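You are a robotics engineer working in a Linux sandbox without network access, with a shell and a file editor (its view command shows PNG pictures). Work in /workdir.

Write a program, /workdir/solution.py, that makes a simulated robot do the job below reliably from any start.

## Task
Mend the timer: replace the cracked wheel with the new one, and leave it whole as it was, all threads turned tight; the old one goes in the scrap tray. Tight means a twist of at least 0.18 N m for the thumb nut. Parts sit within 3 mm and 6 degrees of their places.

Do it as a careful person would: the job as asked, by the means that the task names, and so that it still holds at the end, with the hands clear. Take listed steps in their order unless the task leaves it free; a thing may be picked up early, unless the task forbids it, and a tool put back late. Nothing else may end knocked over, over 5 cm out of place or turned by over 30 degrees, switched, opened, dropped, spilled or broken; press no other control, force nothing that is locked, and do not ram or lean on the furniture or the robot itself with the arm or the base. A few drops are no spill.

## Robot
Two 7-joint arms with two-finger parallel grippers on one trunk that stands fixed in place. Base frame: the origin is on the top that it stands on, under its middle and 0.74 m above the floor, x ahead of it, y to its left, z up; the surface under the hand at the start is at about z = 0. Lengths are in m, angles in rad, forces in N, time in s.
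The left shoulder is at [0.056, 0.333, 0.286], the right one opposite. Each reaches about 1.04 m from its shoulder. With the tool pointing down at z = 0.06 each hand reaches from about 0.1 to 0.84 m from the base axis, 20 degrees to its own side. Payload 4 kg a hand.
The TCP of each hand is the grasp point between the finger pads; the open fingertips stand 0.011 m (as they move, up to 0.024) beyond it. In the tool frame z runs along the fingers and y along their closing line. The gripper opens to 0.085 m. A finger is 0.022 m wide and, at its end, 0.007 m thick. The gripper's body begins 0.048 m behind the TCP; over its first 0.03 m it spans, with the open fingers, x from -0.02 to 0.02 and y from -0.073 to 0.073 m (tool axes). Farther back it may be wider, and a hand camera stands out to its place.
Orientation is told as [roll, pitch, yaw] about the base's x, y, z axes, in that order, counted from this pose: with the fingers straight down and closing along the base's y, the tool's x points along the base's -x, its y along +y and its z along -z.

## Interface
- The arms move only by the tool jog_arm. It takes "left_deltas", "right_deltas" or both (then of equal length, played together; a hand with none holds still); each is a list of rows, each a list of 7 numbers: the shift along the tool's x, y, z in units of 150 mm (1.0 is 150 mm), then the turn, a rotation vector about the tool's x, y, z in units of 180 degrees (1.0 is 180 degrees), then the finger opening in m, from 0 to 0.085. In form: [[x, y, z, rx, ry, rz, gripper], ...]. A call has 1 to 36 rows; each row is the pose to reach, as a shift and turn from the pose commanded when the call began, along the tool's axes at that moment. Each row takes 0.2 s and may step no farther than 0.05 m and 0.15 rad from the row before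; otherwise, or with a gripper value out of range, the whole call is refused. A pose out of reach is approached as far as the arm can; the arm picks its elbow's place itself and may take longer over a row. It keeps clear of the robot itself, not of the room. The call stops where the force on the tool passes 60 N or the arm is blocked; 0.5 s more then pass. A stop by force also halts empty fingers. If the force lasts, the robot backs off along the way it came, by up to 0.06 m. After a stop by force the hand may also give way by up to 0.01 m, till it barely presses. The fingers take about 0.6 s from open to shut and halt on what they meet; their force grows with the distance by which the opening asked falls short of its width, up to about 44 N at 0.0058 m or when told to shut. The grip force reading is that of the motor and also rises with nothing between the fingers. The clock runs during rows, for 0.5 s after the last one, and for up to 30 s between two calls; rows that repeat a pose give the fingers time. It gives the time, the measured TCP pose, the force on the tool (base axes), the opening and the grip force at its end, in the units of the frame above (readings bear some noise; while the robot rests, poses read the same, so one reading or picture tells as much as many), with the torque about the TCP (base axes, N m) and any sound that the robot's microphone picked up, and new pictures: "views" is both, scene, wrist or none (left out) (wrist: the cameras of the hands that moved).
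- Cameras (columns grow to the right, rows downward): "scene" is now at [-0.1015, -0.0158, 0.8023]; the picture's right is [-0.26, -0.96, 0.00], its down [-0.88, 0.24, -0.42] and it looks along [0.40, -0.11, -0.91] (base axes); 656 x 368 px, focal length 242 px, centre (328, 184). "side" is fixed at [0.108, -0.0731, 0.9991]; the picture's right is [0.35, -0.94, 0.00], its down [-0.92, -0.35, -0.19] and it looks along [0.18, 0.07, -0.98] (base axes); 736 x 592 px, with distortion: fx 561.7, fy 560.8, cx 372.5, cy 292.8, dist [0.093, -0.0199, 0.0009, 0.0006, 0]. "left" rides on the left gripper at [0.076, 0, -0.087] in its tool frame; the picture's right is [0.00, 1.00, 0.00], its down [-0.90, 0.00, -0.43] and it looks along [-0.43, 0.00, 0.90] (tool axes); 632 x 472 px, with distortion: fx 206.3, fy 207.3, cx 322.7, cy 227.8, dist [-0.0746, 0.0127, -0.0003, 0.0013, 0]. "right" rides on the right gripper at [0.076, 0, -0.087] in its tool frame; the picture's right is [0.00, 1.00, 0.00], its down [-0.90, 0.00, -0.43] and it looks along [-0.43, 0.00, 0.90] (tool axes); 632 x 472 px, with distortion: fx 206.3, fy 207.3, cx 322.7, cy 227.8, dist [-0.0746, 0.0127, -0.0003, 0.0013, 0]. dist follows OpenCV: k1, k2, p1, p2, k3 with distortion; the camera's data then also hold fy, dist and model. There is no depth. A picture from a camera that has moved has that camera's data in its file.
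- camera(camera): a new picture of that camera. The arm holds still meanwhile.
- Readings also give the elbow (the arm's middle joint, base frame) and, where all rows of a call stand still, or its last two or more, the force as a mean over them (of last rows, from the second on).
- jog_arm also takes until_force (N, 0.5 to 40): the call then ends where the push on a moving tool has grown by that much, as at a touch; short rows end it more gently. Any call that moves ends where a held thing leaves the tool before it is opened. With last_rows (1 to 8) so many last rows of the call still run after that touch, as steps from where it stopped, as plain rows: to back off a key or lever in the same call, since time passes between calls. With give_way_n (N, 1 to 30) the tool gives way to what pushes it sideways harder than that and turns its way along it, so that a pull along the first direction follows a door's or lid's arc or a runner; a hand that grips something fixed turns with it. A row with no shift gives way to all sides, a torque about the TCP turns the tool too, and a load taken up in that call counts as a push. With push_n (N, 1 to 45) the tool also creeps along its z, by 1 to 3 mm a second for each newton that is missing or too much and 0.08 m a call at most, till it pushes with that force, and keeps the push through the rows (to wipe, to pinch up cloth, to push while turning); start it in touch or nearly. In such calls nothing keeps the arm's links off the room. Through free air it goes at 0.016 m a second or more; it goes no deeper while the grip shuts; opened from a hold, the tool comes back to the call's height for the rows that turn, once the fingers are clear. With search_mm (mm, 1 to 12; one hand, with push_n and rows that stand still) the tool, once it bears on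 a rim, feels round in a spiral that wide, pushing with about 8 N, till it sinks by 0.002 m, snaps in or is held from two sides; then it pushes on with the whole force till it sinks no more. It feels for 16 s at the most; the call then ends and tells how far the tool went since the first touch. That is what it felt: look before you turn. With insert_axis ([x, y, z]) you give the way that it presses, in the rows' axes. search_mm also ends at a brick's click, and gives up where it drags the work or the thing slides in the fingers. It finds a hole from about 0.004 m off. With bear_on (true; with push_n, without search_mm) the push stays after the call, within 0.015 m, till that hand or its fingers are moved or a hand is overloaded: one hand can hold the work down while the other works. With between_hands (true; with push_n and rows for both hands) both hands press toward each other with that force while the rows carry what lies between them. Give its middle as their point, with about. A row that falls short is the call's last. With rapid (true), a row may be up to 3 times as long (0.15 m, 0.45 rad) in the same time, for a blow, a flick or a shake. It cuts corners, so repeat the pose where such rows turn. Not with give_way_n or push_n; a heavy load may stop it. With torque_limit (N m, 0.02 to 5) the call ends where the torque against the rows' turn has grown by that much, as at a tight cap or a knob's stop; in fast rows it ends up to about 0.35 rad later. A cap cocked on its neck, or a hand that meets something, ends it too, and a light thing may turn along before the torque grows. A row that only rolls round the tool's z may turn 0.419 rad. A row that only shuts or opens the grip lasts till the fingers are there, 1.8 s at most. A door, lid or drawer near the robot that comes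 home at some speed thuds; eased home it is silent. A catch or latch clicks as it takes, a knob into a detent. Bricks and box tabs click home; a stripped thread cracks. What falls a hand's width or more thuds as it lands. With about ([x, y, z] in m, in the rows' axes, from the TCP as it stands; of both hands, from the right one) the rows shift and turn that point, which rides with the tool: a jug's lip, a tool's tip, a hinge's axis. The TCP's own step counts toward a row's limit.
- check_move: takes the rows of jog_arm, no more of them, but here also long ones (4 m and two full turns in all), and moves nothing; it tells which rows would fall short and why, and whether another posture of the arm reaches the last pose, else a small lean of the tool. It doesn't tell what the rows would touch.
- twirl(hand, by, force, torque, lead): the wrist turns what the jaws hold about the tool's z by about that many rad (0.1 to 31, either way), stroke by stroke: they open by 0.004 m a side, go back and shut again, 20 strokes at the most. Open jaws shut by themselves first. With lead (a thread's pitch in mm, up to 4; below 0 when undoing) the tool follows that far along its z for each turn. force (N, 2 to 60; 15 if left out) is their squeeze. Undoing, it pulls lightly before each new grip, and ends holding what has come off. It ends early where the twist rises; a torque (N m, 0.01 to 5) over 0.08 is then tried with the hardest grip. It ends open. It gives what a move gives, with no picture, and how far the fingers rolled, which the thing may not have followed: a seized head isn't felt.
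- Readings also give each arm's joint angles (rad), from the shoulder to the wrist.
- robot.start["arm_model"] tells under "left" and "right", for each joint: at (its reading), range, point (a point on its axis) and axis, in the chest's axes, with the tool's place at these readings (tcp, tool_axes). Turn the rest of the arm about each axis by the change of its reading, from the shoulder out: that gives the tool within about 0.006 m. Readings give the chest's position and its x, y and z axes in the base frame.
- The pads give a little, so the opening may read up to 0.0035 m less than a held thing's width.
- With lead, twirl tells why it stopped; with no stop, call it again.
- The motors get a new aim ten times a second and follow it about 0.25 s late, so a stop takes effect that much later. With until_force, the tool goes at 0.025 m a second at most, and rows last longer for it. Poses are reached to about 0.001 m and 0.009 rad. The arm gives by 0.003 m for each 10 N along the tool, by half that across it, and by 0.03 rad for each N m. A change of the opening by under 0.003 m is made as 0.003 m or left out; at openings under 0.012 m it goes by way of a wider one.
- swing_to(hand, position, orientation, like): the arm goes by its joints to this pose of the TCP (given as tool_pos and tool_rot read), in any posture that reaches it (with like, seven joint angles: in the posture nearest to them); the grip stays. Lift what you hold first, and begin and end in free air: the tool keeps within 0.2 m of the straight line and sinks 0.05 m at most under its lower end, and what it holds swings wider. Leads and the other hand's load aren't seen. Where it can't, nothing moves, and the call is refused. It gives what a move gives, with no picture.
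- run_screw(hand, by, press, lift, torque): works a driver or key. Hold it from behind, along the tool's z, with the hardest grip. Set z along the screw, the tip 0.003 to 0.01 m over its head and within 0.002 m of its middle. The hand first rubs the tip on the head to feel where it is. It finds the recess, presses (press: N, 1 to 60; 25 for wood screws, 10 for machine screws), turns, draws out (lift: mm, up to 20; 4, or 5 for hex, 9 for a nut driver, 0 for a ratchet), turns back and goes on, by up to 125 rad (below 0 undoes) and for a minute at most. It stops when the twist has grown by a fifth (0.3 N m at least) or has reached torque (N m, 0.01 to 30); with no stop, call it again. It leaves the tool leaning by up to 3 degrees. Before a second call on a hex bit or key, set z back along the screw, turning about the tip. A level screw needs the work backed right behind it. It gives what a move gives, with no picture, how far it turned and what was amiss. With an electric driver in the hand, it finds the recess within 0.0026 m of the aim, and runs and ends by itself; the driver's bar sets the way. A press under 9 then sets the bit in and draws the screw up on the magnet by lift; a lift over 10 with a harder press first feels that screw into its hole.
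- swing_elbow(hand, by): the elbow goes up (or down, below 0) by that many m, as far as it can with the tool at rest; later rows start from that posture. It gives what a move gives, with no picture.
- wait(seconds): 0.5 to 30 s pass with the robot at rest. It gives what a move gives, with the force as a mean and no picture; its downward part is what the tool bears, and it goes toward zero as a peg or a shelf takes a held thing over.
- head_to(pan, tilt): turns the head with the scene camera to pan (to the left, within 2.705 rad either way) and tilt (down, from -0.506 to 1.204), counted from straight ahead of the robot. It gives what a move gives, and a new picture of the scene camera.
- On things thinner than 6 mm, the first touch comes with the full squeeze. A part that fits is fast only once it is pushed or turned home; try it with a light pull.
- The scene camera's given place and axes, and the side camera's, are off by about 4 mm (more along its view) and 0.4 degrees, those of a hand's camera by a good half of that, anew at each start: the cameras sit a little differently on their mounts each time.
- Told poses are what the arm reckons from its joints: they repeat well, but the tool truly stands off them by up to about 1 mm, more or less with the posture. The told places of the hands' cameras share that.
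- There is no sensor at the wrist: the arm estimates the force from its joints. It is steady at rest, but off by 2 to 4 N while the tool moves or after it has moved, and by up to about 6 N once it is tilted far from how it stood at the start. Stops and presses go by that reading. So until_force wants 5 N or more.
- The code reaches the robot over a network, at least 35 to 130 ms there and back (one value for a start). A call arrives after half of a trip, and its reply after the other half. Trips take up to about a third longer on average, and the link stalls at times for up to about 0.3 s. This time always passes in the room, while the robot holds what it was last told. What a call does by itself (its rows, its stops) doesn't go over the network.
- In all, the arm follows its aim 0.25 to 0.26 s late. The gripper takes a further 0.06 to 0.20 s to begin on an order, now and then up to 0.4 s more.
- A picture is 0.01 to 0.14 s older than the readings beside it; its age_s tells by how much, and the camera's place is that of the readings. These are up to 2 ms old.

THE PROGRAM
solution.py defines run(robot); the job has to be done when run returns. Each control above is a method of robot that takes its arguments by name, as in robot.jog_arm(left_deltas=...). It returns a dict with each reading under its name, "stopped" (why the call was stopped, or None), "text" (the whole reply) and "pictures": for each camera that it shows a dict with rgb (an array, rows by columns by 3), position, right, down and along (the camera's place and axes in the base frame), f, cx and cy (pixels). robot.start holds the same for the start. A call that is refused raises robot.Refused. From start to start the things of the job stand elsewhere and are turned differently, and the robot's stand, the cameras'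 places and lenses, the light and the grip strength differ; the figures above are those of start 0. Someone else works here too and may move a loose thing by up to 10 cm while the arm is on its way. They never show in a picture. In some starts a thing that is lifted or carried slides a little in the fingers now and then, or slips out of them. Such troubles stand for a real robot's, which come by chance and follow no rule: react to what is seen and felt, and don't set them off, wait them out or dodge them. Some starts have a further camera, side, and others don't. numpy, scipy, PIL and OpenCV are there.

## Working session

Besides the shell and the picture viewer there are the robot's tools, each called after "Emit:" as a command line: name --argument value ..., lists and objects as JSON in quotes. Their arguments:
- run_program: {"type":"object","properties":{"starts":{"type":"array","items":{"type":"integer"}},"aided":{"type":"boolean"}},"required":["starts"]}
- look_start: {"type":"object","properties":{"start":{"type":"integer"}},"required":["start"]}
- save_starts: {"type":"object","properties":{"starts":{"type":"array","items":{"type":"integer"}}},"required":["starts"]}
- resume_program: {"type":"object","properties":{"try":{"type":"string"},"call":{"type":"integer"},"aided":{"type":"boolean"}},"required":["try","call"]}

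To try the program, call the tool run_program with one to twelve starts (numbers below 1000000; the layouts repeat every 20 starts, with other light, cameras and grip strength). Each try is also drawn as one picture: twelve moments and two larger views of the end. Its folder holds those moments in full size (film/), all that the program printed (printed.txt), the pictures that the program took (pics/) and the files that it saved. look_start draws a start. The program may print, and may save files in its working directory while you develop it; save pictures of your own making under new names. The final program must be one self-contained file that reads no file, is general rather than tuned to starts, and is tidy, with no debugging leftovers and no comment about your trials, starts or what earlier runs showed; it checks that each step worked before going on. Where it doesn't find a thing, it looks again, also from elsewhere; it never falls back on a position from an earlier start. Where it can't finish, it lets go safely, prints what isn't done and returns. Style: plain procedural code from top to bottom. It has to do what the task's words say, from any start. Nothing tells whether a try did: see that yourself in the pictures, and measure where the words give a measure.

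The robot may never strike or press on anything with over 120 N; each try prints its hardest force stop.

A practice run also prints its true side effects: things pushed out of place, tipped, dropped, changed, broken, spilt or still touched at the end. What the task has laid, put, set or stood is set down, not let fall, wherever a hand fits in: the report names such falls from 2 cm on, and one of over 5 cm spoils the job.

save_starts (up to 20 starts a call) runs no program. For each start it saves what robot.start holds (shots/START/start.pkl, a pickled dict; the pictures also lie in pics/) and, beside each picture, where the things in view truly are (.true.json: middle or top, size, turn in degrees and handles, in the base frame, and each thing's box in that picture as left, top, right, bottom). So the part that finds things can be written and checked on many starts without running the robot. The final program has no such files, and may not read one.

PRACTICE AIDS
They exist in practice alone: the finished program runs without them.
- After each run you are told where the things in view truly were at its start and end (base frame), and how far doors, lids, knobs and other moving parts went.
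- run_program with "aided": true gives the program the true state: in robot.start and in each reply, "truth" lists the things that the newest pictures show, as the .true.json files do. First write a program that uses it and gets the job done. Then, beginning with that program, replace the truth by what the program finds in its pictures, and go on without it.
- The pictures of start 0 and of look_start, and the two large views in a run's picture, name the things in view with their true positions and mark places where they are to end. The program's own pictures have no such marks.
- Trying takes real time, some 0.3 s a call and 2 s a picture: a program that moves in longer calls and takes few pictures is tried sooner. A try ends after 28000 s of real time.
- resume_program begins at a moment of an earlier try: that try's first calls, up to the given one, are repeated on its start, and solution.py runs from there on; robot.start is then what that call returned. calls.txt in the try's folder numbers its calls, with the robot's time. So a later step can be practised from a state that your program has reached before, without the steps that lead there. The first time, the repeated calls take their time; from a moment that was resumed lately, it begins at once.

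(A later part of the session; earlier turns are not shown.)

```bash
cd /workdir; sed -n 1,480p dev/main.py
```

```text
"""Mend the token timer: swap its cracked wheel for the new one and close it up again.

The right hand does the work, guided by its own camera. The left hand only holds the timer
down while the knob is pulled off. Lengths are in m, yaws in degrees. In the timer's own
frame y runs along the bridge and x points from the lettering to the display.
"""
import cv2
import numpy as np
from scipy.ndimage import gaussian_filter1d
from scipy.optimize import least_squares
from scipy.spatial.transform import Rotation

DOWN = np.diag([-1.0, 1.0, -1.0])       # tool axes with the fingers straight down, at yaw 0
UP = np.array([0.0, 0.0, 1.0])
OPEN = 0.085
CARRY = 0.11                            # TCP height at which a held part clears the timer
OVERVIEW = 0.32                         # TCP height from which the whole work area is in view
REST = {"left": (0.35, 0.62, 0.33), "right": (0.35, -0.35, 0.33)}
AREA, AREA_HALF, CELL = np.array([0.3, 0.0, 0.0]), np.array([0.3, 0.5]), 0.002
TABLE_COLOUR = np.array([120, 150, 118], np.float32)

STUD = 0.08                             # from the arbor to each stud
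STROKE = (40.0, -200.0)                 # the yaws between which the wrist turns a nut
LEAD = 0.001 * (STROKE[0] - STROKE[1]) / 360
MARKS = ((0.048, 0.065, 0.035), (0.048, -0.065, 0.036))     # display and terminal block
MARK_HALF = np.array([0.013, 0.028])
TRAY_SIZE, TRAY_RIM, TRAY_FLOOR = (0.13, 0.11), 0.03, 0.004

# size: length and width; seat: height of the underside in the timer; hold: TCP over the
# underside in a grip; entry: underside's height over the seat where it meets its pin;
# yaw: the hand's yaw at the seat; rings: (place along the part, radius) of its round edges.
NUT = dict(colour="yellow", size=(0.0255, 0.0255), height=0.014, seat=0.054, hold=0.027,
           entry=0.013, yaw=STROKE[0], rings=((0.0, 0.01255),))
KNOB = dict(colour="black", size=(0.0344, 0.0344), height=0.021, seat=0.055, hold=0.027,
            entry=0.012, yaw=55.0, rings=((0.0, 0.0171),))
BRIDGE = dict(colour="blue", size=(0.19, 0.04), height=0.008, seat=0.046, hold=0.0245,
              entry=0.021, yaw=-90.0, rings=((STUD, 0.0042), (-STUD, 0.0042)))
WHEEL = dict(size=(0.052, 0.052), height=0.014, seat=0.03, hold=0.024,
             entry=0.037, yaw=-90.0, rings=((0.0, 0.0256),))

S = {}                                  # what the program knows at the moment


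class Trouble(Exception):
    """A step did not work out."""


# ---------------------------------------------------------------- frames

def spin(yaw):
    return Rotation.from_euler("z", yaw, degrees=True).as_matrix()


def heading(vector):
    return np.degrees(np.arctan2(vector[1], vector[0]))


def wrap(angle, middle, period):
    return (angle - middle + period / 2) % period + middle - period / 2


def at_height(point, z):
    return np.array([point[0], point[1], z])


def apart(a, b):
    return np.hypot(a[0] - b[0], a[1] - b[1])


def on_timer(x, y, z):
    return S["timer"] + spin(S["timer yaw"]) @ [x, y, z]


def seat_of(part):
    return on_timer(0, part["along"], part["seat"])


# ---------------------------------------------------------------- moving

def call(control, **arguments):
    S["now"] = getattr(S["robot"], control)(**arguments)
    return S["now"]


def measured(hand="right"):
    turn = Rotation.from_euler("xyz", S["now"][hand + "_tool_rot"]).as_matrix()
    return np.array(S["now"][hand + "_tool_pos"], float), turn @ DOWN


def tcp():
    return measured()[0]


def aim():
    return S["aim"]["right"][0]


def hand_yaw():
    return wrap(heading(-S["aim"]["right"][1][:, 0]), -80, 360)


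def push(hand="right"):
    return S["now"][hand + "_contact_force"][2]


def heard(sound):
    return any("heard" in line and sound in line for line in S["now"]["text"].splitlines())


def play(hand, rows, goal, **guards):
    """Play the rows. Tell whether a guard stopped them; any other stop is trouble."""
    reply = call("jog_arm", **{hand + "_deltas": np.array(rows, float).tolist()}, **guards)
    S["aim"][hand] = measured(hand) if reply["stopped"] else goal
    S["grip"][hand] = rows[-1][6]
    part = S["held"]
    if part and reply["right_width"] < 0.7 * part["size"][1]:
        S["held"] = None
        raise Trouble(f"the {part['name']} slipped out of the fingers")
    if reply["stopped"] and not guards:
        raise Trouble(f"the {hand} arm was stopped: {reply['stopped']}")
    return bool(reply["stopped"])


def move(hand, position, axes, grip=None, step=0.03, rest=0, **guards):
    """Move a hand along a straight line, then repeat the last row rest times."""
    position = np.array(position, float)
    grip = S["grip"][hand] if grip is None else grip
    start, start_axes = S["aim"][hand]
    shift = start_axes.T @ (position - start)
    turn = Rotation.from_matrix(start_axes.T @ axes).as_rotvec()
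    count = max(np.linalg.norm(shift) / step, np.linalg.norm(turn) / 0.14)
    count = int(np.clip(np.ceil(count), 1, 36 - rest))
    shares = np.minimum(np.arange(1, count + rest + 1) / count, 1)
    rows = [[*(shift * share / 0.15), *(turn * share / np.pi), grip] for share in shares]
    return play(hand, rows, (position, axes), **guards)


def go(position, yaw=None, grip=None, **options):
    """Move the right hand with its fingers straight down."""
    yaw = hand_yaw() if yaw is None else yaw
    if abs(yaw - hand_yaw()) > 170:
        go((aim() + position) / 2, (hand_yaw() + yaw) / 2, grip)
    return move("right", position, spin(yaw) @ DOWN, grip, **options)


def roll(yaw, grip, rise=0.0, step=20.0, **guards):
    """Set the fingers, then turn the right hand about its own axis."""
    angle = yaw - hand_yaw()
    count = int(max(1, np.ceil(abs(angle) / step)))
    rows = [[0, 0, -rise * share / 0.15, 0, 0, -angle * share / 180, grip]
            for share in np.arange(count + 1) / count]
    goal = aim() + rise * UP, spin(angle) @ S["aim"]["right"][1]
    return play("right", rows, goal, **guards)


def lower(z, step=0.005):
    """Feel straight down to the height z. Tell whether something was met on the way."""
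    target, yaw = at_height(aim(), z), hand_yaw()
    touched = np.inf
    while go(target, yaw, step=step, until_force=6):
        if touched - tcp()[2] < 0.0007:
            return True
        touched, step = tcp()[2], 0.0015
    return False


def line_up(position, yaw):
    """Come down to position in short steps that take out what the arm stands off its aim."""
    for above in (0.006, 0.004, 0.002, 0.0):
        if tcp()[2] > position[2] + above + 0.004:
            go(at_height(position, aim()[2]), yaw)
            if lower(position[2] + above):
                raise Trouble("something is in the way of the hand")
        else:
            S["aim"]["right"] = measured()
            go(position + above * UP, yaw)
        note("line_up", (tcp() - position) * 1e3)  #D


def rise():
    if aim()[2] < CARRY - 0.001:
        go(at_height(aim(), CARRY), step=0.012)


def gap_for(part):
    return part["size"][1] + 0.012


# ---------------------------------------------------------------- pictures

def remount(picture, error):
    """Correct a picture's camera pose by a shift and a turn given in its own axes."""
    axes = np.column_stack([picture["right"], picture["down"], picture["along"]])
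    right, down, along = (axes @ Rotation.from_rotvec(error[3:]).as_matrix()).T
    position = picture["position"] + axes @ error[:3]
    return dict(picture, position=position, right=right, down=down, along=along)


def with_colours(picture):
    """Add a mask for each colour, with the table top as the white balance."""
    rgb = np.asarray(picture["rgb"], np.float32)
    greenish = (rgb @ [-1, 1.8, -1] > 0) & (rgb[..., 1] > 60)
    gain = TABLE_COLOUR / np.median(rgb[greenish], axis=0) if greenish.any() else np.float32(1)
    balanced = cv2.GaussianBlur(rgb, (0, 0), 0.7) * gain
    red, green, blue = cv2.split(balanced)
    hue, sat, value = cv2.split(cv2.cvtColor(balanced, cv2.COLOR_RGB2HSV))
    table = (np.maximum(red, blue) < 0.865 * green) & (green > 50)
    masks = dict(table=table,
                 yellow=(abs(hue - 49) < 15) & (sat > 0.3) & (value > 60),
                 orange=(abs(hue - 24) < 9) & (sat > 0.38) & (value > 70),
                 red=((hue < 14) | (hue > 345)) & (sat > 0.4) & (value > 50),
                 blue=(abs(hue - 212) < 20) & (sat > 0.27) & (value > 60),
                 black=(value < 85) & ~table & ((sat < 0.5) | (value < 40)))
    return dict(picture, rgb=rgb, **{name: mask.astype(np.float32) for name, mask in masks.items()})


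def look():
    picture = S["robot"].camera(camera="right")["pictures"]["right"]
    return with_colours(remount(picture, S["mount"]))


def project(picture, points):
    ray = np.asarray(points) - picture["position"]
    depth = np.maximum(ray @ picture["along"], 1e-3)
    x, y = ray @ picture["right"] / depth, ray @ picture["down"] / depth
    k1, k2, p1, p2, k3 = picture.get("dist", np.zeros(5))
    r2 = x * x + y * y
    scale = 1 + r2 * (k1 + r2 * (k2 + r2 * k3))
    column = (x * scale + 2 * p1 * x * y + p2 * (r2 + 2 * x * x)) * picture["f"]
    row = (y * scale + p1 * (r2 + 2 * y * y) + 2 * p2 * x * y) * picture.get("fy", picture["f"])
    return np.stack([column + picture["cx"], row + picture["cy"]], -1)


def sample(picture, layer, points):
    pixels = np.clip(project(picture, points), -9, 9999).astype(np.float32)
    return cv2.remap(picture[layer], pixels[..., 0], pixels[..., 1], cv2.INTER_CUBIC)


def level_grid(centre, half, cell, yaw=0.0):
    """Points of a level grid round centre; its rows follow x and its columns y."""
    x, y = (np.arange(-round(h / cell), round(h / cell) + 1) * cell for h in half)
    grid = np.stack(np.meshgrid(x, y, [0.0], indexing="ij"), -1)[:, :, 0]
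    return centre + grid @ spin(yaw).T


def peak(scores):
    """The best score, and its offset in cells from the middle of the array."""
    index = np.array(np.unravel_index(scores.argmax(), scores.shape))
    offset = index - (np.array(scores.shape) - 1) / 2
    for axis, line in enumerate((scores[:, index[1]], scores[index[0]])):
        if 0 < index[axis] < len(line) - 1:
            before, best, after = line[index[axis] - 1:index[axis] + 2]
            offset[axis] += (before - after) / (2 * (before - 2 * best + after) - 1e-9)
    return scores.max(), np.append(offset, 0.0)


def blobs(picture, colour, z, size, low=0.75, high=1.55):
    """Patches of a colour that have about the given size when taken to lie at height z."""
    grid = level_grid(at_height(AREA, z), AREA_HALF, CELL)
    mask = (sample(picture, colour, grid) > 0.5).astype(np.uint8)
    mask = cv2.morphologyEx(mask, cv2.MORPH_CLOSE, np.ones((3, 3), np.uint8))
    table = sample(picture, "table", grid) > 0.5
    found = []
    for outline in cv2.findContours(mask, cv2.RETR_EXTERNAL, cv2.CHAIN_APPROX_NONE)[0]:
        corners = cv2.boxPoints(cv2.minAreaRect(outline))[:, ::-1] * CELL
        sides = sorted((corners[1] - corners[0], corners[2] - corners[1]), key=np.linalg.norm)[::-1]
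        ratios = (np.linalg.norm(sides, axis=1) + CELL) / size
        if ratios.min() < low or ratios.max() > high:
            continue
        inside = cv2.fillConvexPoly(np.zeros_like(mask), cv2.convexHull(outline), 1)
        near, far = (cv2.dilate(inside, np.ones((n, n), np.uint8)) for n in (7, 13))
        if mask[inside > 0].mean() > 0.5:
            found.append(dict(at=grid[0, 0] + [*corners.mean(axis=0), 0], yaw=heading(sides[0]),
                              on_table=table[far > near].mean() > 0.4))
    return found


def find_ring(picture, guess, radius, span):
    """The middle of the level circle near guess that has the strongest edge."""
    cell = 0.0003
    image = sample(picture, "rgb", level_grid(guess, [radius + span + 3 * cell] * 2, cell))
    gx, gy = np.gradient(cv2.GaussianBlur(image, (0, 0), 1.0), axis=(0, 1))
    edges = np.dstack([(gx * gx).sum(2), 2 * (gx * gy).sum(2), (gy * gy).sum(2)])
    strength = np.sqrt(edges[..., 0] + edges[..., 2])
    edges /= (1 + strength * (1 + strength / 20))[..., None]
    x, y, _ = np.moveaxis(level_grid(np.zeros(3), [radius + 3 * cell] * 2, cell), -1, 0)
    r = np.hypot(x, y) + 1e-9
    ring = np.dstack([x * x, x * y, y * y]) * (np.exp(-0.5 * ((r - radius) / cell) ** 2) / r ** 2)[..., None]
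    scores = cv2.matchTemplate(edges.astype(np.float32), ring.astype(np.float32), cv2.TM_CCORR)
    return guess + peak(scores)[1] * cell


def fit_ring(picture, guess, radius, span, wall=0.0):
    """Fit a level circle to the edge near guess. Give its middle, or None if it fits badly.

    With wall, the side that faces the camera is looked for that much lower, at the foot.
    """
    centre = find_ring(picture, np.array(guess, float), radius, span)
    angles = np.linspace(0, 2 * np.pi, 120, endpoint=False)
    outward = np.column_stack([np.cos(angles), np.sin(angles), 0 * angles])
    design = np.column_stack([outward[:, :2], np.ones(len(angles))])
    across = np.linspace(-0.0012, 0.0012, 31)
    fitted = radius
    for _ in range(3):
        foot = np.outer(outward @ (centre - picture["position"]) < -radius, wall * UP)
        points = (centre - foot)[:, None] + outward[:, None] * (fitted + across)[:, None]
        slope = gaussian_filter1d(sample(picture, "rgb", points), 2, axis=1, order=1, mode="nearest")
        slope = np.linalg.norm(gaussian_filter1d(slope, 1.5, axis=0, mode="wrap"), axis=2)
        crest = np.maximum(slope - 0.7 * slope.max(axis=1, keepdims=True), 1e-9)
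        edge = crest @ across / crest.sum(axis=1)
        weights = np.ones(len(angles))
        for _ in range(6):
            change = np.linalg.lstsq(design * weights[:, None], edge * weights, rcond=None)[0]
            misfit = edge - design @ change
            weights = 1 / np.sqrt(1 + (misfit / 0.0002) ** 2)
        centre, fitted = centre + [change[0], change[1], 0], fitted + change[2]
    note("ring", centre, "r", round(fitted * 1e3, 2), "of", radius * 1e3, "misfit", round(np.median(abs(misfit)) * 1e3, 2))  #D
    if np.median(abs(misfit)) < 0.00035 and abs(fitted - radius) < 0.0012:
        return centre
    return None


def fit_rings(picture, part, at, yaw, span):
    """The part's round edges in a picture, for its underside at about at."""
    wall = part["height"] if part["colour"] == "black" else 0.0
    return [fit_ring(picture, at + spin(yaw) @ [along, 0, part["height"]], radius, span, wall)
            for along, radius in part["rings"]]


def triangulate(pictures, points):
    """The point nearest to the rays from each picture's camera through its point."""
    matrix, vector = np.zeros((3, 3)), np.zeros(3)
    for picture, point in zip(pictures, points):
        ray = point - picture["position"]
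        across = np.eye(3) - np.outer(ray, ray) / (ray @ ray)
        matrix, vector = matrix + across, vector + across @ point
    return np.linalg.solve(matrix, vector)


def line_direction(picture, centre):
    """The yaw of the two dark lines on a wheel's face."""
    grid = level_grid(centre, (0.023, 0.023), 0.0005)
    offsets = (grid - centre)[..., :2]
    face = abs(np.linalg.norm(offsets, axis=2) - 0.016) < 0.007
    red = sample(picture, "rgb", grid)[face, 0]
    dark = np.maximum(0.85 * np.median(red) - red, 0)
    moments = (offsets[face].T * dark) @ offsets[face]
    return heading(np.linalg.eigh(moments)[1][:, 0])


# ---------------------------------------------------------------- the timer

def overviews(first):
    """Look down on the table from over first, then from other places, and map its free top."""
    for place in (first, AREA, AREA + [0.05, -0.2, 0], AREA + [0.05, 0.2, 0], AREA + [-0.1, -0.1, 0]):
        rise()
        go([np.clip(place[0] + 0.05, 0.25, 0.4), np.clip(place[1], -0.3, 0.25), OVERVIEW], 0, OPEN, rest=1)
        picture = look()
        S["free"] = (sample(picture, "table", level_grid(AREA, AREA_HALF, CELL)) > 0.5).astype(np.uint8)
        S["free"] = cv2.medianBlur(S["free"], 5)
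        yield picture


def timer_in(picture):
    """The timer's middle and yaw: two nuts, the right way apart, with the blue bridge between."""
    nuts = [blob["at"] for blob in blobs(picture, "yellow", 0.066, NUT["size"], 0.65)]
    for a in nuts:
        for b in nuts:
            if b[1] > a[1] and abs(apart(a, b) - 2 * STUD) < 0.012:
                between = at_height(a, 0.054) + np.outer([0.2, 0.25, 0.3, 0.7, 0.75, 0.8], b - a)
                if sample(picture, "blue", between[None]).mean() > 0.6:
                    return at_height((a + b) / 2, 0), heading(b - a) - 90
    return None


def calibrate(pictures):
    """Fit the timer's pose and the camera's mounting error to views of the two nuts."""
    top = NUT["seat"] + NUT["height"]

    def misfit(values):
        pose, error = values[:3] / 1000, values[3:] / 1000
        misses = [project(remount(picture, error),
                          at_height(pose, top) + spin(np.degrees(pose[2])) @ [0, along, 0]) - pixel
                  for picture, along, pixel in sightings]
        return np.concatenate([np.ravel(misses) / 0.3, values[3:] / 4])

    values = np.array([*S["timer"][:2], np.radians(S["timer yaw"]), 0, 0, 0, 0, 0, 0]) * 1000
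    for span, drop in ((0.009, 0), (0.004, 0), (0.002, 1)):
        sightings = []
        for picture in pictures:
            corrected = remount(picture, values[3:] / 1000)
            for along in (-STUD, STUD):
                centre = fit_ring(corrected, on_timer(0, along, top), NUT["rings"][0][1], span)
                if centre is not None:
                    sightings.append((picture, along, project(corrected, centre)))
        if len(sightings) < 6:
            raise Trouble("the nuts are not seen well enough to measure the timer")
        fit = least_squares(misfit, values, loss="soft_l1", f_scale=2.0)
        values = fit.x
        S["timer"], S["timer yaw"] = at_height(values / 1000, 0), np.degrees(values[2] / 1000)
    note("calibrated", len(sightings), values, "rms px", fit.fun[:-6].std() * 0.3)  #D
    if fit.fun[:-6].std() > 2.5:
        raise Trouble("the views of the timer do not agree")
    S["mount"] = values[3:] / 1000


def view_timer():
    rise()
    go(on_timer(0.045, 0, CARRY + 0.01), np.clip(S["timer yaw"], -60, 55), rest=1)
    return look()


def study_timer():
    """Find the whole timer, measure it from four sides and keep a picture to know it by."""
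    S["mount"] = np.zeros(6)
    for picture in overviews(AREA):
        pose = timer_in(picture)
        if pose:
            S["timer"], S["timer yaw"] = pose
            break
    else:
        raise Trouble("the timer is not in sight")
    pictures = []
    for yaw in (-180, -125, -55, 0):
        go(S["timer"] + spin(yaw) @ [0.035, 0, 0.14], yaw, rest=1)
        pictures.append(look())
    calibrate(pictures)
    picture = view_timer()
    for along in (-STUD, STUD):
        place = on_timer(0, along, NUT["seat"])
        centre, = fit_rings(picture, NUT, place, 0, 0.004)
        if centre is None or apart(centre, place) > 0.001:
            raise Trouble("the timer moved while it was measured")
    S["marks"] = [sample(picture, "rgb", level_grid(on_timer(*mark), MARK_HALF, 0.0004, S["timer yaw"]))
                  for mark in MARKS]
    S["back"] = sample(picture, "rgb", level_grid(on_timer(MARKS[0][0], 0, MARKS[0][2]),
                                                  (0.016, 0.096), CELL, S["timer yaw"]))


def mark_shifts(picture):
    """How far display and terminal block lie from where they should; None if they are not there."""
    shifts = []
    for mark, template in zip(MARKS, S["marks"]):
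        image = sample(picture, "rgb", level_grid(on_timer(*mark), MARK_HALF + 0.01, 0.0004, S["timer yaw"]))
        score, offset = peak(cv2.matchTemplate(image, template, cv2.TM_CCOEFF_NORMED))
        note("mark", round(float(score), 3), offset * 0.4)  #D
        if score < 0.7:
            return None
        shifts.append(offset * 0.0004)
    return shifts


def seek_timer():
    """Find the timer anew by its display and terminal block."""
    for picture in overviews(S["timer"]):
        matches = []
        for yaw in S["timer yaw"] + np.arange(-45, 46, 3):
            image = sample(picture, "rgb", level_grid(on_timer(0, 0, MARKS[0][2]), (0.22, 0.26), CELL, yaw))
            score, offset = peak(cv2.matchTemplate(image, S["back"], cv2.TM_CCOEFF_NORMED))
            matches.append((score, yaw, offset * CELL - [MARKS[0][0], 0, 0]))
        score, yaw, offset = max(matches, key=lambda match: match[0])
        if score > 0.6:
            S["timer"], S["timer yaw"] = S["timer"] + spin(yaw) @ offset, yaw
            return
    raise Trouble("the timer is not in sight")


def check_timer():
    """Bring the timer's pose up to date from close by. Give the last picture."""
    for _ in range(4):
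        picture = view_timer()
        shifts = mark_shifts(picture)
        if shifts is None:
            if S["held"]:
                raise Trouble("the timer is not where it was")
            seek_timer()
            continue
        turn = (shifts[1][0] - shifts[0][0]) / (MARKS[0][1] - MARKS[1][1])
        shift = np.mean(shifts, axis=0) - [0, turn * MARKS[0][0], 0]
        S["timer"], S["timer yaw"] = on_timer(*shift), S["timer yaw"] + np.degrees(turn)
```

```bash
cd /workdir; sed -n 481,960p dev/main.py; cat dev/harness.py
```

```text
        note("timer", S["timer"], round(S["timer yaw"], 2))  #D
        if np.abs(shifts).max() < 0.002:
            return picture
    raise Trouble("the timer's place could not be made sure of")


# ---------------------------------------------------------------- loose parts

def room(points, free=None):
    """The distance from each point to the nearest thing on the table."""
    free = cv2.copyMakeBorder(S["free"] if free is None else free, 1, 1, 1, 1, cv2.BORDER_CONSTANT)
    distance = cv2.distanceTransform(free, cv2.DIST_L2, 5) * CELL
    cells = np.round((np.asarray(points)[..., :2] - AREA[:2] + AREA_HALF) / CELL).astype(int) + 1
    cells = np.clip(cells, 0, np.array(free.shape) - 1)
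    return distance[cells[..., 0], cells[..., 1]]


def mark_table(at, radius, value, free):
    cell = np.round((at[:2] - AREA[:2] + AREA_HALF) / CELL).astype(int)
    return cv2.circle(free, (int(cell[1]), int(cell[0])), int(radius / CELL), value, -1)


def free_spot(part):
    """A place and a hand's yaw for laying the part down near the timer with room all round."""
    spots = level_grid(AREA, (0.12, 0.3), 0.01).reshape(-1, 3)
    spots = spots[np.hypot(spots[:, 0] - 0.056, spots[:, 1] + 0.333) < 0.67]
    distance = np.linalg.norm(spots - on_timer(0, part["along"], 0), axis=1)
    best = None
    for yaw in (-90, 0) if part["colour"] == "blue" else (0,):
        reach = max(part["size"][0] / 2 - 0.02, 0)
        ends = [room(spots + spin(yaw) @ [share * reach, 0, 0]) + 0.02 for share in (-1, -0.5, 0.5, 1)]
        clear = np.min([room(spots), *ends], axis=0)
        cost = distance + 20 * np.maximum(0.068 - clear, 0) + (0.1 if yaw != -90 else 0)
        index = cost.argmin()
        if clear[index] > 0.045 and (best is None or cost[index] < best[0]):
            best = cost[index], spots[index], yaw
    if best is None:
        raise Trouble(f"there is no room to lay the {part['name']} down")
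    return best[1:]


def grip_yaw(part, choices):
    """Of the (yaw, cost) choices, the yaw that leaves the hand the most room round the part."""
    free = mark_table(part["at"], part["size"][1] / 2 + 0.009, 1, S["free"].copy())
    yaws, costs = np.array(choices, float).T
    finger = gap_for(part) / 2 + 0.004
    outline = [(0, finger, 0), (0, -finger, 0), (0, 0.07, 0), (0, -0.07, 0), (-0.09, 0, 0)]
    points = np.array([part["at"] + np.array(outline) @ spin(yaw).T for yaw in yaws])
    lack = np.maximum(0.025 - room(points, free), 0) @ [4, 4, 0.5, 0.5, 0.5]
    mast = np.hypot(np.maximum(points[..., 0] - 0.045, 0), points[..., 1]).min(axis=1)
    note("grip_yaw", yaws[(costs + lack + 10 * np.maximum(0.07 - mast, 0)).argmin()], "lack", lack.min(), "mast", mast.max())  #D
    return yaws[(costs + lack + 10 * np.maximum(0.07 - mast, 0)).argmin()]


def sightings_of(picture, part):
    """Where the picture shows something like the part that is not known to be something else."""
    others = [other["at"] if other["at"] is not None else seat_of(other)
              for other in S["parts"] if other is not part and other["colour"] == part["colour"]]
    if part["colour"] == "black":
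        others.append(on_timer(0, 0.047, 0))
    return [blob for blob in blobs(picture, part["colour"], part["height"], part["size"])
            if all(apart(blob["at"], other) > 0.022 for other in others)
            and (blob["on_table"] or apart(blob["at"], S["timer"]) < 0.125
                 or apart(blob["at"], S["tray"]["at"]) < 0.07)]


def seek(part):
    """Find a loose part from above."""
    last = S["timer"] if part["at"] is None else part["at"]
    for picture in overviews(last):
        found = sightings_of(picture, part)
        if found:
            blob = min(found, key=lambda blob: apart(blob["at"], last) + 0.1 * (not blob["on_table"]))
            part["at"], part["turn"] = at_height(blob["at"], 0), blob["yaw"]
            return
    raise Trouble(f"the {part['name']} is not in sight")


def measure(part, at):
    """The middle of the part's underside and its yaw, from two opposite views close by."""
    side = np.clip(wrap(part["turn"] + 90, 0, 180), -60, 55) if part["colour"] == "blue" else 0
    pictures, seen = [], []
    for yaw in sorted((side - 180, side), key=lambda yaw: abs(yaw - hand_yaw())):
        go(at_height(at, CARRY), yaw, OPEN, rest=1)
        pictures.append(look())
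        found = blobs(pictures[-1], part["colour"], at[2] + part["height"], part["size"], 0.7, 1.9)
        found = [blob for blob in found if apart(blob["at"], at) < 0.045]
        if not found:
            raise Trouble(f"the {part['name']} is not where it was seen")
        seen.append(min(found, key=lambda blob: apart(blob["at"], at)))
    at = triangulate(pictures, [blob["at"] for blob in seen]) - 0.6 * part["height"] * UP
    turn = seen[-1]["yaw"]
    note("coarse", at)  #D
    for span in (0.005, 0.002):
        rings = [fit_rings(picture, part, at, turn, span) for picture in pictures]
        if any(centre is None for centres in rings for centre in centres):
            raise Trouble(f"the {part['name']} could not be measured")
        centres = [triangulate(pictures, pair) for pair in zip(*rings)]
        at = np.mean(centres, axis=0) - part["height"] * UP
        if len(centres) == 2:
            turn = heading(centres[0] - centres[1])
    if part["colour"] == "orange":
        turn = line_direction(pictures[-1], at + part["height"] * UP)
    note("measured", part["name"], at, round(turn, 1))  #D
    return at, turn


def find_tray():
    """Find the scrap tray from above."""
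    for picture in overviews(S["tray"].get("at", S["timer"])):
        found = blobs(picture, "red", TRAY_RIM, TRAY_SIZE, 0.8, 1.3)
        found = [blob for blob in found if blob["on_table"]]
        if found:
            S["tray"] = found[0]
            note("tray", S["tray"])  #D
            return
    raise Trouble("the scrap tray is not in sight")


# ---------------------------------------------------------------- holding

def in_hand(part, picture):
    """Where the held part's top edge lies, in the tool's axes; None if it is not where it should be."""
    position, axes = measured()
    along, radius = part["rings"][0]
    guess = position + axes @ [along, 0, part["hold"] - part["height"]]
    centre = fit_ring(picture, guess, radius, 0.004, part["height"] if part["colour"] == "black" else 0.0)
    note("in hand", part["name"], None if centre is None else axes.T @ (centre - guess) * 1e3)  #D
    return None if centre is None else axes.T @ (centre - guess)


def close_on(part):
    go(aim(), grip=0.0)
    if abs(S["now"]["right_width"] - part["size"][1]) > 0.004:
        raise Trouble(f"the fingers did not close on the {part['name']}")


def reach_for(part, at, yaw):
    """Bring the open fingers down round a part whose underside is at at."""
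    rise()
    go(at_height(at, CARRY), yaw, gap_for(part))
    line_up(at + part["hold"] * UP, yaw)


def let_go(part):
    S["held"] = None
    go(aim(), grip=gap_for(part))
    rise()


def fetch(part):
    """Find a loose part and pick it up. Note its offset in the hand and the yaw that fits it."""
    seek(part)
    part["at"], part["turn"] = measure(part, part["at"])
    if abs(part["at"][2]) < 0.004:
        part["at"][2] = 0.0
    if part["colour"] == "blue":
        yaw = wrap(part["turn"], -80, 180)
    elif part["colour"] == "orange":
        options = [(wrap(part["turn"] + skew, -90, 180), abs(skew) / 2000) for skew in range(-30, 31, 5)]
        yaw = grip_yaw(part, options + [(yaw + 180 * np.sign(-90 - yaw), cost + 0.01)
                                        for yaw, cost in options if abs(yaw + 90) > 45])
        part["skew"] = wrap(yaw - part["turn"], 0, 180)
    else:
        yaw = grip_yaw(part, [(yaw, abs(yaw) / 5000) for yaw in range(-180, 46, 15)])
    reach_for(part, part["at"], yaw)
    close_on(part)
    S["held"] = part
    position, axes = measured()
    part["offset"] = (part["at"] - position) @ axes[:, 0]
    part["grasped"] = in_hand(part, look())
    rise()


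def put_down(part, spot, yaw):
    """Carry the held part to a spot and set it down there."""
    go(at_height(spot, CARRY), yaw)
    if not (lower(spot[2] + part["hold"] + 0.008) or lower(spot[2] + part["hold"] - 0.005, 0.0015)):
        raise Trouble(f"the {part['name']} found nothing to stand on")
    note("put down at", tcp()[2] - part["hold"])  #D
    if tcp()[2] > spot[2] + part["hold"] + 0.012:
        mark_table(spot, 0.03, 0, S["free"])
        raise Trouble(f"something lies where the {part['name']} was to go")
    part["at"], part["turn"] = np.array(spot), yaw
    let_go(part)


# ---------------------------------------------------------------- taking apart

def hold_timer():
    """Press the left hand's shut fingers on the bridge, leaning away from the knob."""
    tilt = Rotation.from_euler("y", 45, degrees=True).as_matrix()
    axes = spin(S["timer yaw"] + 45) @ tilt @ spin(-45) @ DOWN
    place = on_timer(0, 0.043, 0.06) - 0.024 * axes[:, 2]
    move("left", place + [0.02, 0.1, 0.22], DOWN, 0.0)
    S["left out"] = [(place + 0.02 * UP, axes), (place + [0, 0.03, 0.1], axes)]
    move("left", place + 0.1 * UP, axes)
    move("left", place + 0.012 * UP, axes, step=0.01)
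    move("left", place - 0.01 * UP, axes, step=0.002, until_force=6)
    for _ in range(12):
        if push("left") > 28:
            break
        move("left", S["aim"]["left"][0] - 0.002 * UP, axes)
    if push("left") < 28 or abs(measured("left")[0][2] - place[2]) > 0.005:
        raise Trouble("the left hand does not bear on the bridge")


def withdraw_left():
    for position, axes in S.pop("left out", []):
        move("left", position, axes, step=0.01)
    if apart(S["aim"]["left"][0], REST["left"]) > 0.01:
        move("left", at_height(S["aim"]["left"][0], REST["left"][2]), DOWN)
        move("left", REST["left"], DOWN)


def pull_off(knob):
    """Pull the knob off its arbor while the left hand holds the timer down."""
    yaw = knob["yaw"] + S["timer yaw"]
    go(on_timer(0, -0.12, 0.18), yaw, gap_for(knob))
    hold_timer()
    go(on_timer(0, 0, 0.14))
    line_up(seat_of(knob) + knob["hold"] * UP, yaw)
    close_on(knob)
    start = tcp()[2]
    while not (heard("pop") or tcp()[2] > start + 0.008 and push() > -8):
        if push() < -50 or aim()[2] > start + 0.035:
            go(at_height(aim(), start), step=0.003)
            raise Trouble("the knob does not come off")
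        go(aim() + 0.002 * UP)
    knob["at"], S["held"] = seat_of(knob), knob
    go(at_height(aim(), 0.125), step=0.012)
    withdraw_left()


def unscrew(nut):
    """Turn a nut back, stroke by stroke, until it follows a light lift."""
    reach_for(nut, seat_of(nut), STROKE[1])
    for stroke in range(18):
        roll(STROKE[0], 0.0, rise=LEAD if stroke < 11 else 0.0)
        if abs(S["now"]["right_width"] - nut["size"][1]) > 0.004:
            raise Trouble(f"the fingers did not close on the {nut['name']}")
        if stroke >= 8:
            start, height = aim(), tcp()[2]
            go(start + 0.003 * UP)
            if tcp()[2] > height + 0.002:
                nut["at"], S["held"] = seat_of(nut), nut
                return
            go(start)
        roll(STROKE[1], gap_for(nut))
    raise Trouble(f"the {nut['name']} does not come off")


def lift_off(part):
    reach_for(part, seat_of(part), part["yaw"] + S["timer yaw"])
    close_on(part)
    part["at"], S["held"] = seat_of(part), part


def remove(part, loosen):
    """Take a part out of the timer and lay it on the table, or the cracked wheel in the tray."""
    if part["scrap"]:
        find_tray()
    else:
        next(overviews(S["timer"]))
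        free_spot(part)
    if part["at"] is None:
        check_timer()
        loosen(part)
        rise()
    else:
        fetch(part)
    if not part["scrap"]:
        put_down(part, *free_spot(part))
        return
    for _ in range(3):
        expected = S["tray"]["at"]
        go(at_height(expected, CARRY + 0.03) + [0.05, 0, 0], 0, rest=1)
        found = blobs(look(), "red", TRAY_RIM, TRAY_SIZE, 0.75, 1.35)
        if not found:
            break
        S["tray"] = min(found, key=lambda blob: apart(blob["at"], expected))
        note("tray", S["tray"])  #D
        if apart(S["tray"]["at"], expected) < 0.012:
            put_down(part, at_height(S["tray"]["at"], TRAY_FLOOR), wrap(S["tray"]["yaw"] + 90, -70, 180))
            return
    raise Trouble("the scrap tray is not where it was")


# ---------------------------------------------------------------- putting together

def insert(part, play_left=0.0):
    """Fetch a part and lower it onto its pin, until it is no more than play_left over its seat."""
    fetch(part)
    picture = check_timer()
    now = in_hand(part, picture)
    if now is not None and part["grasped"] is not None and np.linalg.norm(now - part["grasped"]) > 0.001:
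        raise Trouble(f"the {part['name']} slid in the fingers")
    yaw = part["yaw"] + part.get("skew", 0) + (0 if part["name"].endswith("nut") else S["timer yaw"])
    home = seat_of(part) + spin(yaw) @ [part["offset"], 0, part["hold"]]
    go(at_height(home, CARRY), yaw)
    line_up(home + (part["entry"] + 0.003) * UP, yaw)
    lower(home[2] - 0.003, 0.002)
    note("lowered", part["name"], (tcp() - home) * 1e3)  #D
    if tcp()[2] > home[2] + play_left + 0.002:
        play("right", [[0.0] * 7] * 3, S["aim"]["right"], push_n=10, search_mm=4)
        S["aim"]["right"] = measured()
        lower(home[2] - 0.003, 0.002)
        note("searched", part["name"], (tcp() - home) * 1e3)  #D
    if tcp()[2] > home[2] + play_left + 0.002:
        raise Trouble(f"the {part['name']} did not go onto its pin")
    part["at"] = None


def fit_flat(part):
    insert(part)
    let_go(part)


def twist():
    """The torque about the right hand's axis, as a mean of several readings."""
    return np.mean([call("wait", seconds=0.5)["right_moment"][2] for _ in range(8)])


def screw_on(nut):
    """Set a nut on its stud and turn it down until it is tight."""
    if nut["at"] is not None:
        insert(nut, 0.0065)
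        S["held"] = None
    else:
        check_timer()
        at, _ = measure(nut, seat_of(nut))
        reach_for(nut, at_height(seat_of(nut), max(at[2], nut["seat"])), STROKE[0])
    home = seat_of(nut) + nut["hold"] * UP
    z = tcp()[2] - 0.0007
    idle = []
    for _ in range(16):
        z = max(z - LEAD, home[2] - 0.0003)
        stopped = roll(STROKE[1], 0.0, rise=z - aim()[2], step=17, torque_limit=0.45)
        if abs(S["now"]["right_width"] - nut["size"][1]) > 0.004:
            raise Trouble(f"the fingers did not close on the {nut['name']}")
        if stopped:
            roll(hand_yaw() - 9, 0.0, step=1.5)
            gain = twist() - (np.mean(idle) if len(idle) > 3 else 0.15)
            note("twist", gain, "idle", idle)  #D
            if gain > 0.22:
                break
        else:
            idle.append(S["now"]["right_moment"][2])
        roll(STROKE[0], gap_for(nut))
        go(at_height(home, z), STROKE[0])
    else:
        raise Trouble(f"the {nut['name']} does not get tight")
    let_go(nut)
    at, _ = measure(nut, seat_of(nut))
    if abs(at[2] - nut["seat"]) > 0.002:
        raise Trouble(f"the {nut['name']} is not down on the bridge")


def press_on(knob):
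    """Set the knob on the arbor and press it home with the shut fingertips."""
    if knob["at"] is not None:
        insert(knob, 0.0015)
        let_go(knob)
    else:
        check_timer()
    top = seat_of(knob) + 0.046 * UP
    go(at_height(top, CARRY + 0.01), grip=0.0)
    if not lower(top[2] - 0.004, 0.002):
        raise Trouble("the knob is not on its arbor")
    while not heard("snap"):
        if push() > 52 or aim()[2] < top[2] - 0.035:
            raise Trouble("the knob does not snap home")
        go(aim() - 0.0015 * UP)
    note("snapped", push(), tcp())  #D
    go(at_height(top, CARRY + 0.01), step=0.004)


# ---------------------------------------------------------------- the job

def make_safe():
    """Leave both hands empty and clear of the work, with anything held laid on the table."""
    for _ in range(3):
        try:
            part = S["held"]
            if part is None and S["grip"]["right"] < 0.01 and S["now"]["right_width"] > 0.01:
                go(aim(), grip=min(S["now"]["right_width"] + 0.012, OPEN))
            rise()
            withdraw_left()
            if part:
                put_down(part, *free_spot(part))
            return
        except (Trouble, S["robot"].Refused) as trouble:
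            print(trouble)


def raise_hands():
    for hand in ("left", "right"):
        position = S["aim"][hand][0]
        move(hand, [position[0] - 0.04, position[1], max(position[2], 0.35)], DOWN)
    move("left", REST["left"], DOWN)
    call("head_to", pan=0.0, tilt=1.15)


def run(robot):
    knob = dict(KNOB, name="knob", along=0.0)
    nuts = [dict(NUT, name="right nut", along=-STUD), dict(NUT, name="left nut", along=STUD)]
    bridge = dict(BRIDGE, name="bridge", along=0.0)
    old = dict(WHEEL, name="cracked wheel", colour="yellow", along=0.0)
    new = dict(WHEEL, name="new wheel", colour="orange", along=0.0)
    S.clear()
    S.update(robot=robot, now=robot.start, held=None, tray={}, parts=[knob, *nuts, bridge, old, new])
    S["aim"] = {hand: measured(hand) for hand in REST}
    S["grip"] = {hand: OPEN for hand in REST}
    for part in S["parts"]:
        part.update(at=None, turn=0.0, scrap=part is old)       # at is None while it is in the timer
    new["at"] = AREA

    steps = [("raise the hands", raise_hands),
             ("find the timer", study_timer),
             ("find the scrap tray", find_tray),
             ("find the new wheel", seek, new),
             ("take the knob off", remove, knob, pull_off),
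             ("take the right nut off", remove, nuts[0], unscrew),
             ("take the left nut off", remove, nuts[1], unscrew),
             ("take the bridge off", remove, bridge, lift_off),
             ("put the cracked wheel in the scrap tray", remove, old, lift_off),
             ("fit the new wheel", fit_flat, new),
             ("fit the bridge", fit_flat, bridge),
             ("screw the left nut on", screw_on, nuts[1]),
             ("screw the right nut on", screw_on, nuts[0]),
             ("press the knob on", press_on, knob)]
    failures = 0
    while steps and failures < 5:
        name, step, *arguments = steps[0]
        note("=====", name)  #D
        try:
            step(*arguments)
            steps, failures = steps[1:], 0
        except (Trouble, robot.Refused) as trouble:
            print(f"{name}: {trouble}")
            note("!!!!!", trouble)  #D
            failures += 1
            make_safe()
    try:
        go(at_height(aim(), REST["right"][2]))
        go(REST["right"], 0, OPEN)
    except (Trouble, robot.Refused) as trouble:
        print(trouble)
    print("Not done: " + "; ".join(step[0] for step in steps) if steps else "The timer is mended.")


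# ---- dev harness
np.set_printoptions(precision=4, suppress=True, linewidth=220)
def note(*a):
    with open("log.txt", "a") as f: print("   ", *a, file=f)
_run = run
class Spy:
    def __init__(s, r): s.r, s.start, s.Refused, s.n, s.last = r, r.start, r.Refused, 0, {}
    def __getattr__(s, name):
        def f(**kw):
            s.n += 1
            r = getattr(s.r, name)(**kw)
            out = f"#{s.n} {name}"
            if name != "camera" and "t" in r:
                h = "left" if "left_deltas" in kw else "right"
                rows = kw.get(h + "_deltas", [])
                out = f"#{s.n} {name[:4]} {h[0]}{len(rows)} t{r['t']} {r[h+'_tool_pos']} {r[h+'_tool_rot']} F{r[h+'_contact_force']} Mz {r[h+'_moment'][2]} w {r[h+'_width']} " + " ".join(k for k in kw if k not in ("left_deltas", "right_deltas", "seconds"))
                if r["stopped"]: out += " STOP " + r["stopped"][:110]
                out += " ".join(" >>" + l for l in r["text"].split("\n") if not l.startswith(("t:", "left", "chest", "head", "right", "stopped")) and l != r["stopped"])
            for i, t in enumerate(r.get("truth") or []):
                if "centre" not in t: continue
                v = (t["centre"], t["yaw"], t["tilt"])
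                if v not in s.last.setdefault(t["name"], []):
                    s.last[t["name"]] = (s.last[t["name"]] + [v])[-2 if t["name"] == "thumb nut" else -1:]
                    out += f"\n        TRUE {t['name']} {v}"
            with open("log.txt", "a") as fh: print(out, file=fh)
            return r
        return f
def run(robot):
    import traceback
    try: _run(Spy(robot))
    except Exception: print(traceback.format_exc())
```

```bash
cd /workdir; ls runs/012_start5 runs/012_start5/film | head -40; grep -n "=====\|!!!!!" runs/012_start0/log.txt; echo; grep -n "=====\|!!!!!" runs/012_start5/log.txt; echo; grep -n "=====\|!!!!!" runs/012_start16/log.txt
```

```text
runs/012_start5:
calls.txt
film
film.png
log.txt
pics
printed.txt
solution.py

runs/012_start5/film:
00_0s.png
01_30s.png
02_55s.png
03_93s.png
04_120s.png
05_175s.png
06_223s.png
07_317s.png
08_397s.png
09_554s.png
10_650s.png
11_726s.png
1:    ===== raise the hands
18:    ===== find the timer
59:    ===== find the scrap tray
63:    ===== find the new wheel
66:    ===== take the knob off
121:    ===== take the right nut off
205:    ===== take the left nut off
282:    ===== take the bridge off
316:    ===== put the cracked wheel in the scrap tray
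355:    ===== fit the new wheel
418:    ===== fit the bridge
462:    !!!!! the bridge slid in the fingers
474:    ===== fit the bridge
539:    ===== screw the left nut on
731:    ===== screw the right nut on
942:    !!!!! the right nut does not get tight
944:    ===== screw the right nut on
1121:    ===== press the knob on

1:    ===== raise the hands
19:    ===== find the timer
60:    ===== find the scrap tray
64:    ===== find the new wheel
67:    ===== take the knob off
121:    ===== take the right nut off
217:    ===== take the left nut off
349:    !!!!! the left nut does not come off
351:    ===== take the left nut off
425:    ===== take the bridge off
456:    ===== put the cracked wheel in the scrap tray
493:    ===== fit the new wheel
533:    !!!!! the new wheel slid in the fingers
555:    ===== fit the new wheel
588:    !!!!! the new wheel slipped out of the fingers
590:    ===== fit the new wheel
620:    !!!!! the fingers did not close on the new wheel
622:    ===== fit the new wheel
652:    !!!!! the fingers did not close on the new wheel
654:    ===== fit the new wheel
684:    !!!!! the fingers did not close on the new wheel

1:    ===== raise the hands
17:    ===== find the timer
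60:    ===== find the scrap tray
64:    ===== find the new wheel
67:    ===== take the knob off
123:    ===== take the right nut off
245:    ===== take the left nut off
324:    ===== take the bridge off
348:    !!!!! the bridge slipped out of the fingers
349:    ===== take the bridge off
399:    ===== put the cracked wheel in the scrap tray
432:    !!!!! the cracked wheel found nothing to stand on
457:    ===== put the cracked wheel in the scrap tray
493:    !!!!! the cracked wheel slipped out of the fingers
495:    ===== put the cracked wheel in the scrap tray
528:    !!!!! the fingers did not close on the cracked wheel
530:    ===== put the cracked wheel in the scrap tray
563:    !!!!! the fingers did not close on the cracked wheel
565:    ===== put the cracked wheel in the scrap tray
598:    !!!!! the fingers did not close on the cracked wheel
```

```bash
cd /workdir; sed -n 418,473p runs/012_start0/log.txt | cut -c1-230
```

```text
    ===== fit the bridge
#209 jog_ r13 t415.6 [0.3919, 0.234, 0.3107] [0.004, 0.002, -0.064] F[-1.1, 1.8, -1.2] Mz 0.0 w 0.0853 
#210 camera
#211 jog_ r9 t418.4 [0.3626, 0.2344, 0.1009] [0.0, -0.002, -0.065] F[-0.2, 0.5, -0.8] Mz 0.21 w 0.0853 
#212 camera
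#213 jog_ r12 t421.4 [0.3623, 0.2356, 0.1012] [-0.003, 0.0, -1.634] F[1.2, 0.7, -0.7] Mz 0.03 w 0.0853 
#214 jog_ r13 t424.5 [0.3623, 0.2347, 0.1007] [-0.002, 0.0, 3.073] F[0.4, -0.4, -0.6] Mz 0.04 w 0.0853 
#215 camera
    coarse [0.3696 0.239  0.002 ]
    ring [0.3689 0.3187 0.01  ] r 3.26 of 4.2 misfit 0.08
    ring [0.3688 0.1598 0.01  ] r 3.3 of 4.2 misfit 0.07
    ring [0.37   0.3188 0.01  ] r 3.27 of 4.2 misfit 0.03
    ring [0.3697 0.1597 0.01  ] r 3.29 of 4.2 misfit 0.03
    ring [0.3695 0.3192 0.0089] r 3.28 of 4.2 misfit 0.08
    ring [0.3693 0.1593 0.0089] r 3.32 of 4.2 misfit 0.07
    ring [0.3696 0.3194 0.0089] r 3.29 of 4.2 misfit 0.03
    ring [0.3693 0.1593 0.0089] r 3.32 of 4.2 misfit 0.03
    measured bridge [0.3694 0.2393 0.0009] 89.9
#216 jog_ r12 t427.6 [0.3619, 0.235, 0.1004] [0.003, 0.001, -1.635] F[0.7, -0.3, 0.0] Mz 0.18 w 0.0524 
#217 jog_ r1 t428.3 [0.362, 0.235, 0.1005] [0.003, 0.001, -1.637] F[0.6, -0.4, 0.1] Mz 0.18 w 0.0524 
#218 jog_ r16 t432.3 [0.362, 0.2354, 0.0282] [0.005, 0.001, -1.637] F[2.9, 0.6, -1.3] Mz 0.16 w 0.0524 until_force STOP stopped in row 16 (right hand): the force on the tool changed by as much as was asked; the commanded pose now 
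#219 jog_ r6 t434.1 [0.3696, 0.2394, 0.0304] [-0.005, 0.002, -1.574] F[0.6, 0.3, -1.7] Mz 0.09 w 0.0524 until_force
    line_up [0.1854 0.0808 5.9   ]
#220 jog_ r1 t434.8 [0.3695, 0.239, 0.0278] [-0.005, 0.002, -1.574] F[1.0, 1.0, 0.3] Mz 0.08 w 0.0524 
    line_up [ 0.0854 -0.3192  3.3   ]
#221 jog_ r1 t435.6 [0.3695, 0.2394, 0.0271] [0.003, 0.002, -1.566] F[1.1, 0.1, -0.5] Mz -0.04 w 0.0524 
    line_up [0.0854 0.0808 2.6   ]
#222 jog_ r1 t436.3 [0.3693, 0.2392, 0.0243] [0.003, -0.007, -1.574] F[-0.1, -0.1, -1.3] Mz -0.04 w 0.0524 
    line_up [-0.1146 -0.1192 -0.2   ]
#223 jog_ r1 t437.8 [0.3692, 0.2392, 0.0242] [0.004, -0.007, -1.573] F[1.1, 0.8, -1.6] Mz 0.17 w 0.04 
        TRUE timer bridge ([0.369, 0.239, 0.004], -90.0, 0)
#224 camera
    ring [0.3684 0.3192 0.0071] r 3.7 of 4.2 misfit 0.05
    in hand bridge [ 0.0842 -1.0335 -0.0047]
#225 jog_ r8 t440.0 [0.3689, 0.2397, 0.1101] [0.004, -0.007, -1.574] F[0.7, -0.3, -4.0] Mz 0.18 w 0.04 
        TRUE timer bridge ([0.369, 0.24, 0.09], -90.0, 0)
#226 jog_ r13 t443.2 [0.2823, 0.1001, 0.1207] [-0.004, -0.004, -0.012] F[0.2, 2.0, -2.2] Mz 0.26 w 0.04 
        TRUE timer bridge ([0.282, 0.1, 0.1], -1.0, 0)
#227 camera
    mark 0.99 [-0.0308  0.0522  0.    ]
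    mark 0.958 [ 0.0214 -0.0678  0.    ]
    timer [0.2381 0.0996 0.    ] -0.23
    ring [0.2015 0.1009 0.1039] r 3.47 of 4.2 misfit 0.03
    in hand bridge [ 0.899  -0.1079 -0.0032]
    !!!!! the bridge slid in the fingers
#228 jog_ r12 t446.2 [0.359, -0.0493, 0.1119] [-0.001, -0.005, -1.574] F[1.0, 2.4, -4.1] Mz 0.06 w 0.04 
        TRUE timer bridge ([0.359, -0.049, 0.091], -90.0, 0)
#229 jog_ r16 t449.9 [0.3584, -0.0498, 0.0337] [-0.002, -0.005, -1.571] F[1.2, -0.4, -2.9] Mz 0.16 w 0.04 until_force
        TRUE timer bridge ([0.358, -0.05, 0.013], -90.0, 0)
#230 jog_ r9 t452.3 [0.3586, -0.0501, 0.0245] [-0.002, -0.005, -1.571] F[0.2, 0.4, 2.0] Mz 0.15 w 0.04 until_force STOP stopped in row 9 (right hand): the force on the tool changed by as much as was asked; the commanded pose now l
        TRUE timer bridge ([0.359, -0.05, 0.004], -90.0, 0)
#231 jog_ r4 t453.6 [0.359, -0.0497, 0.0244] [0.002, -0.003, -1.571] F[0.2, 0.4, -0.4] Mz 0.08 w 0.04 until_force STOP stopped in row 4 (right hand): the force on the tool changed by as much as was asked; the commanded pose now l
        TRUE timer bridge ([0.359, -0.049, 0.004], -90.0, 0)
    put down at -9.99999999999994e-05
#232 jog_ r1 t454.9 [0.3589, -0.0497, 0.0243] [0.002, -0.003, -1.571] F[-0.3, 0.4, 0.0] Mz 0.11 w 0.0528 
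#233 jog_ r8 t457.1 [0.3589, -0.05, 0.1098] [0.003, -0.003, -1.571] F[-0.5, 1.1, -3.7] Mz 0.08 w 0.0528 
```

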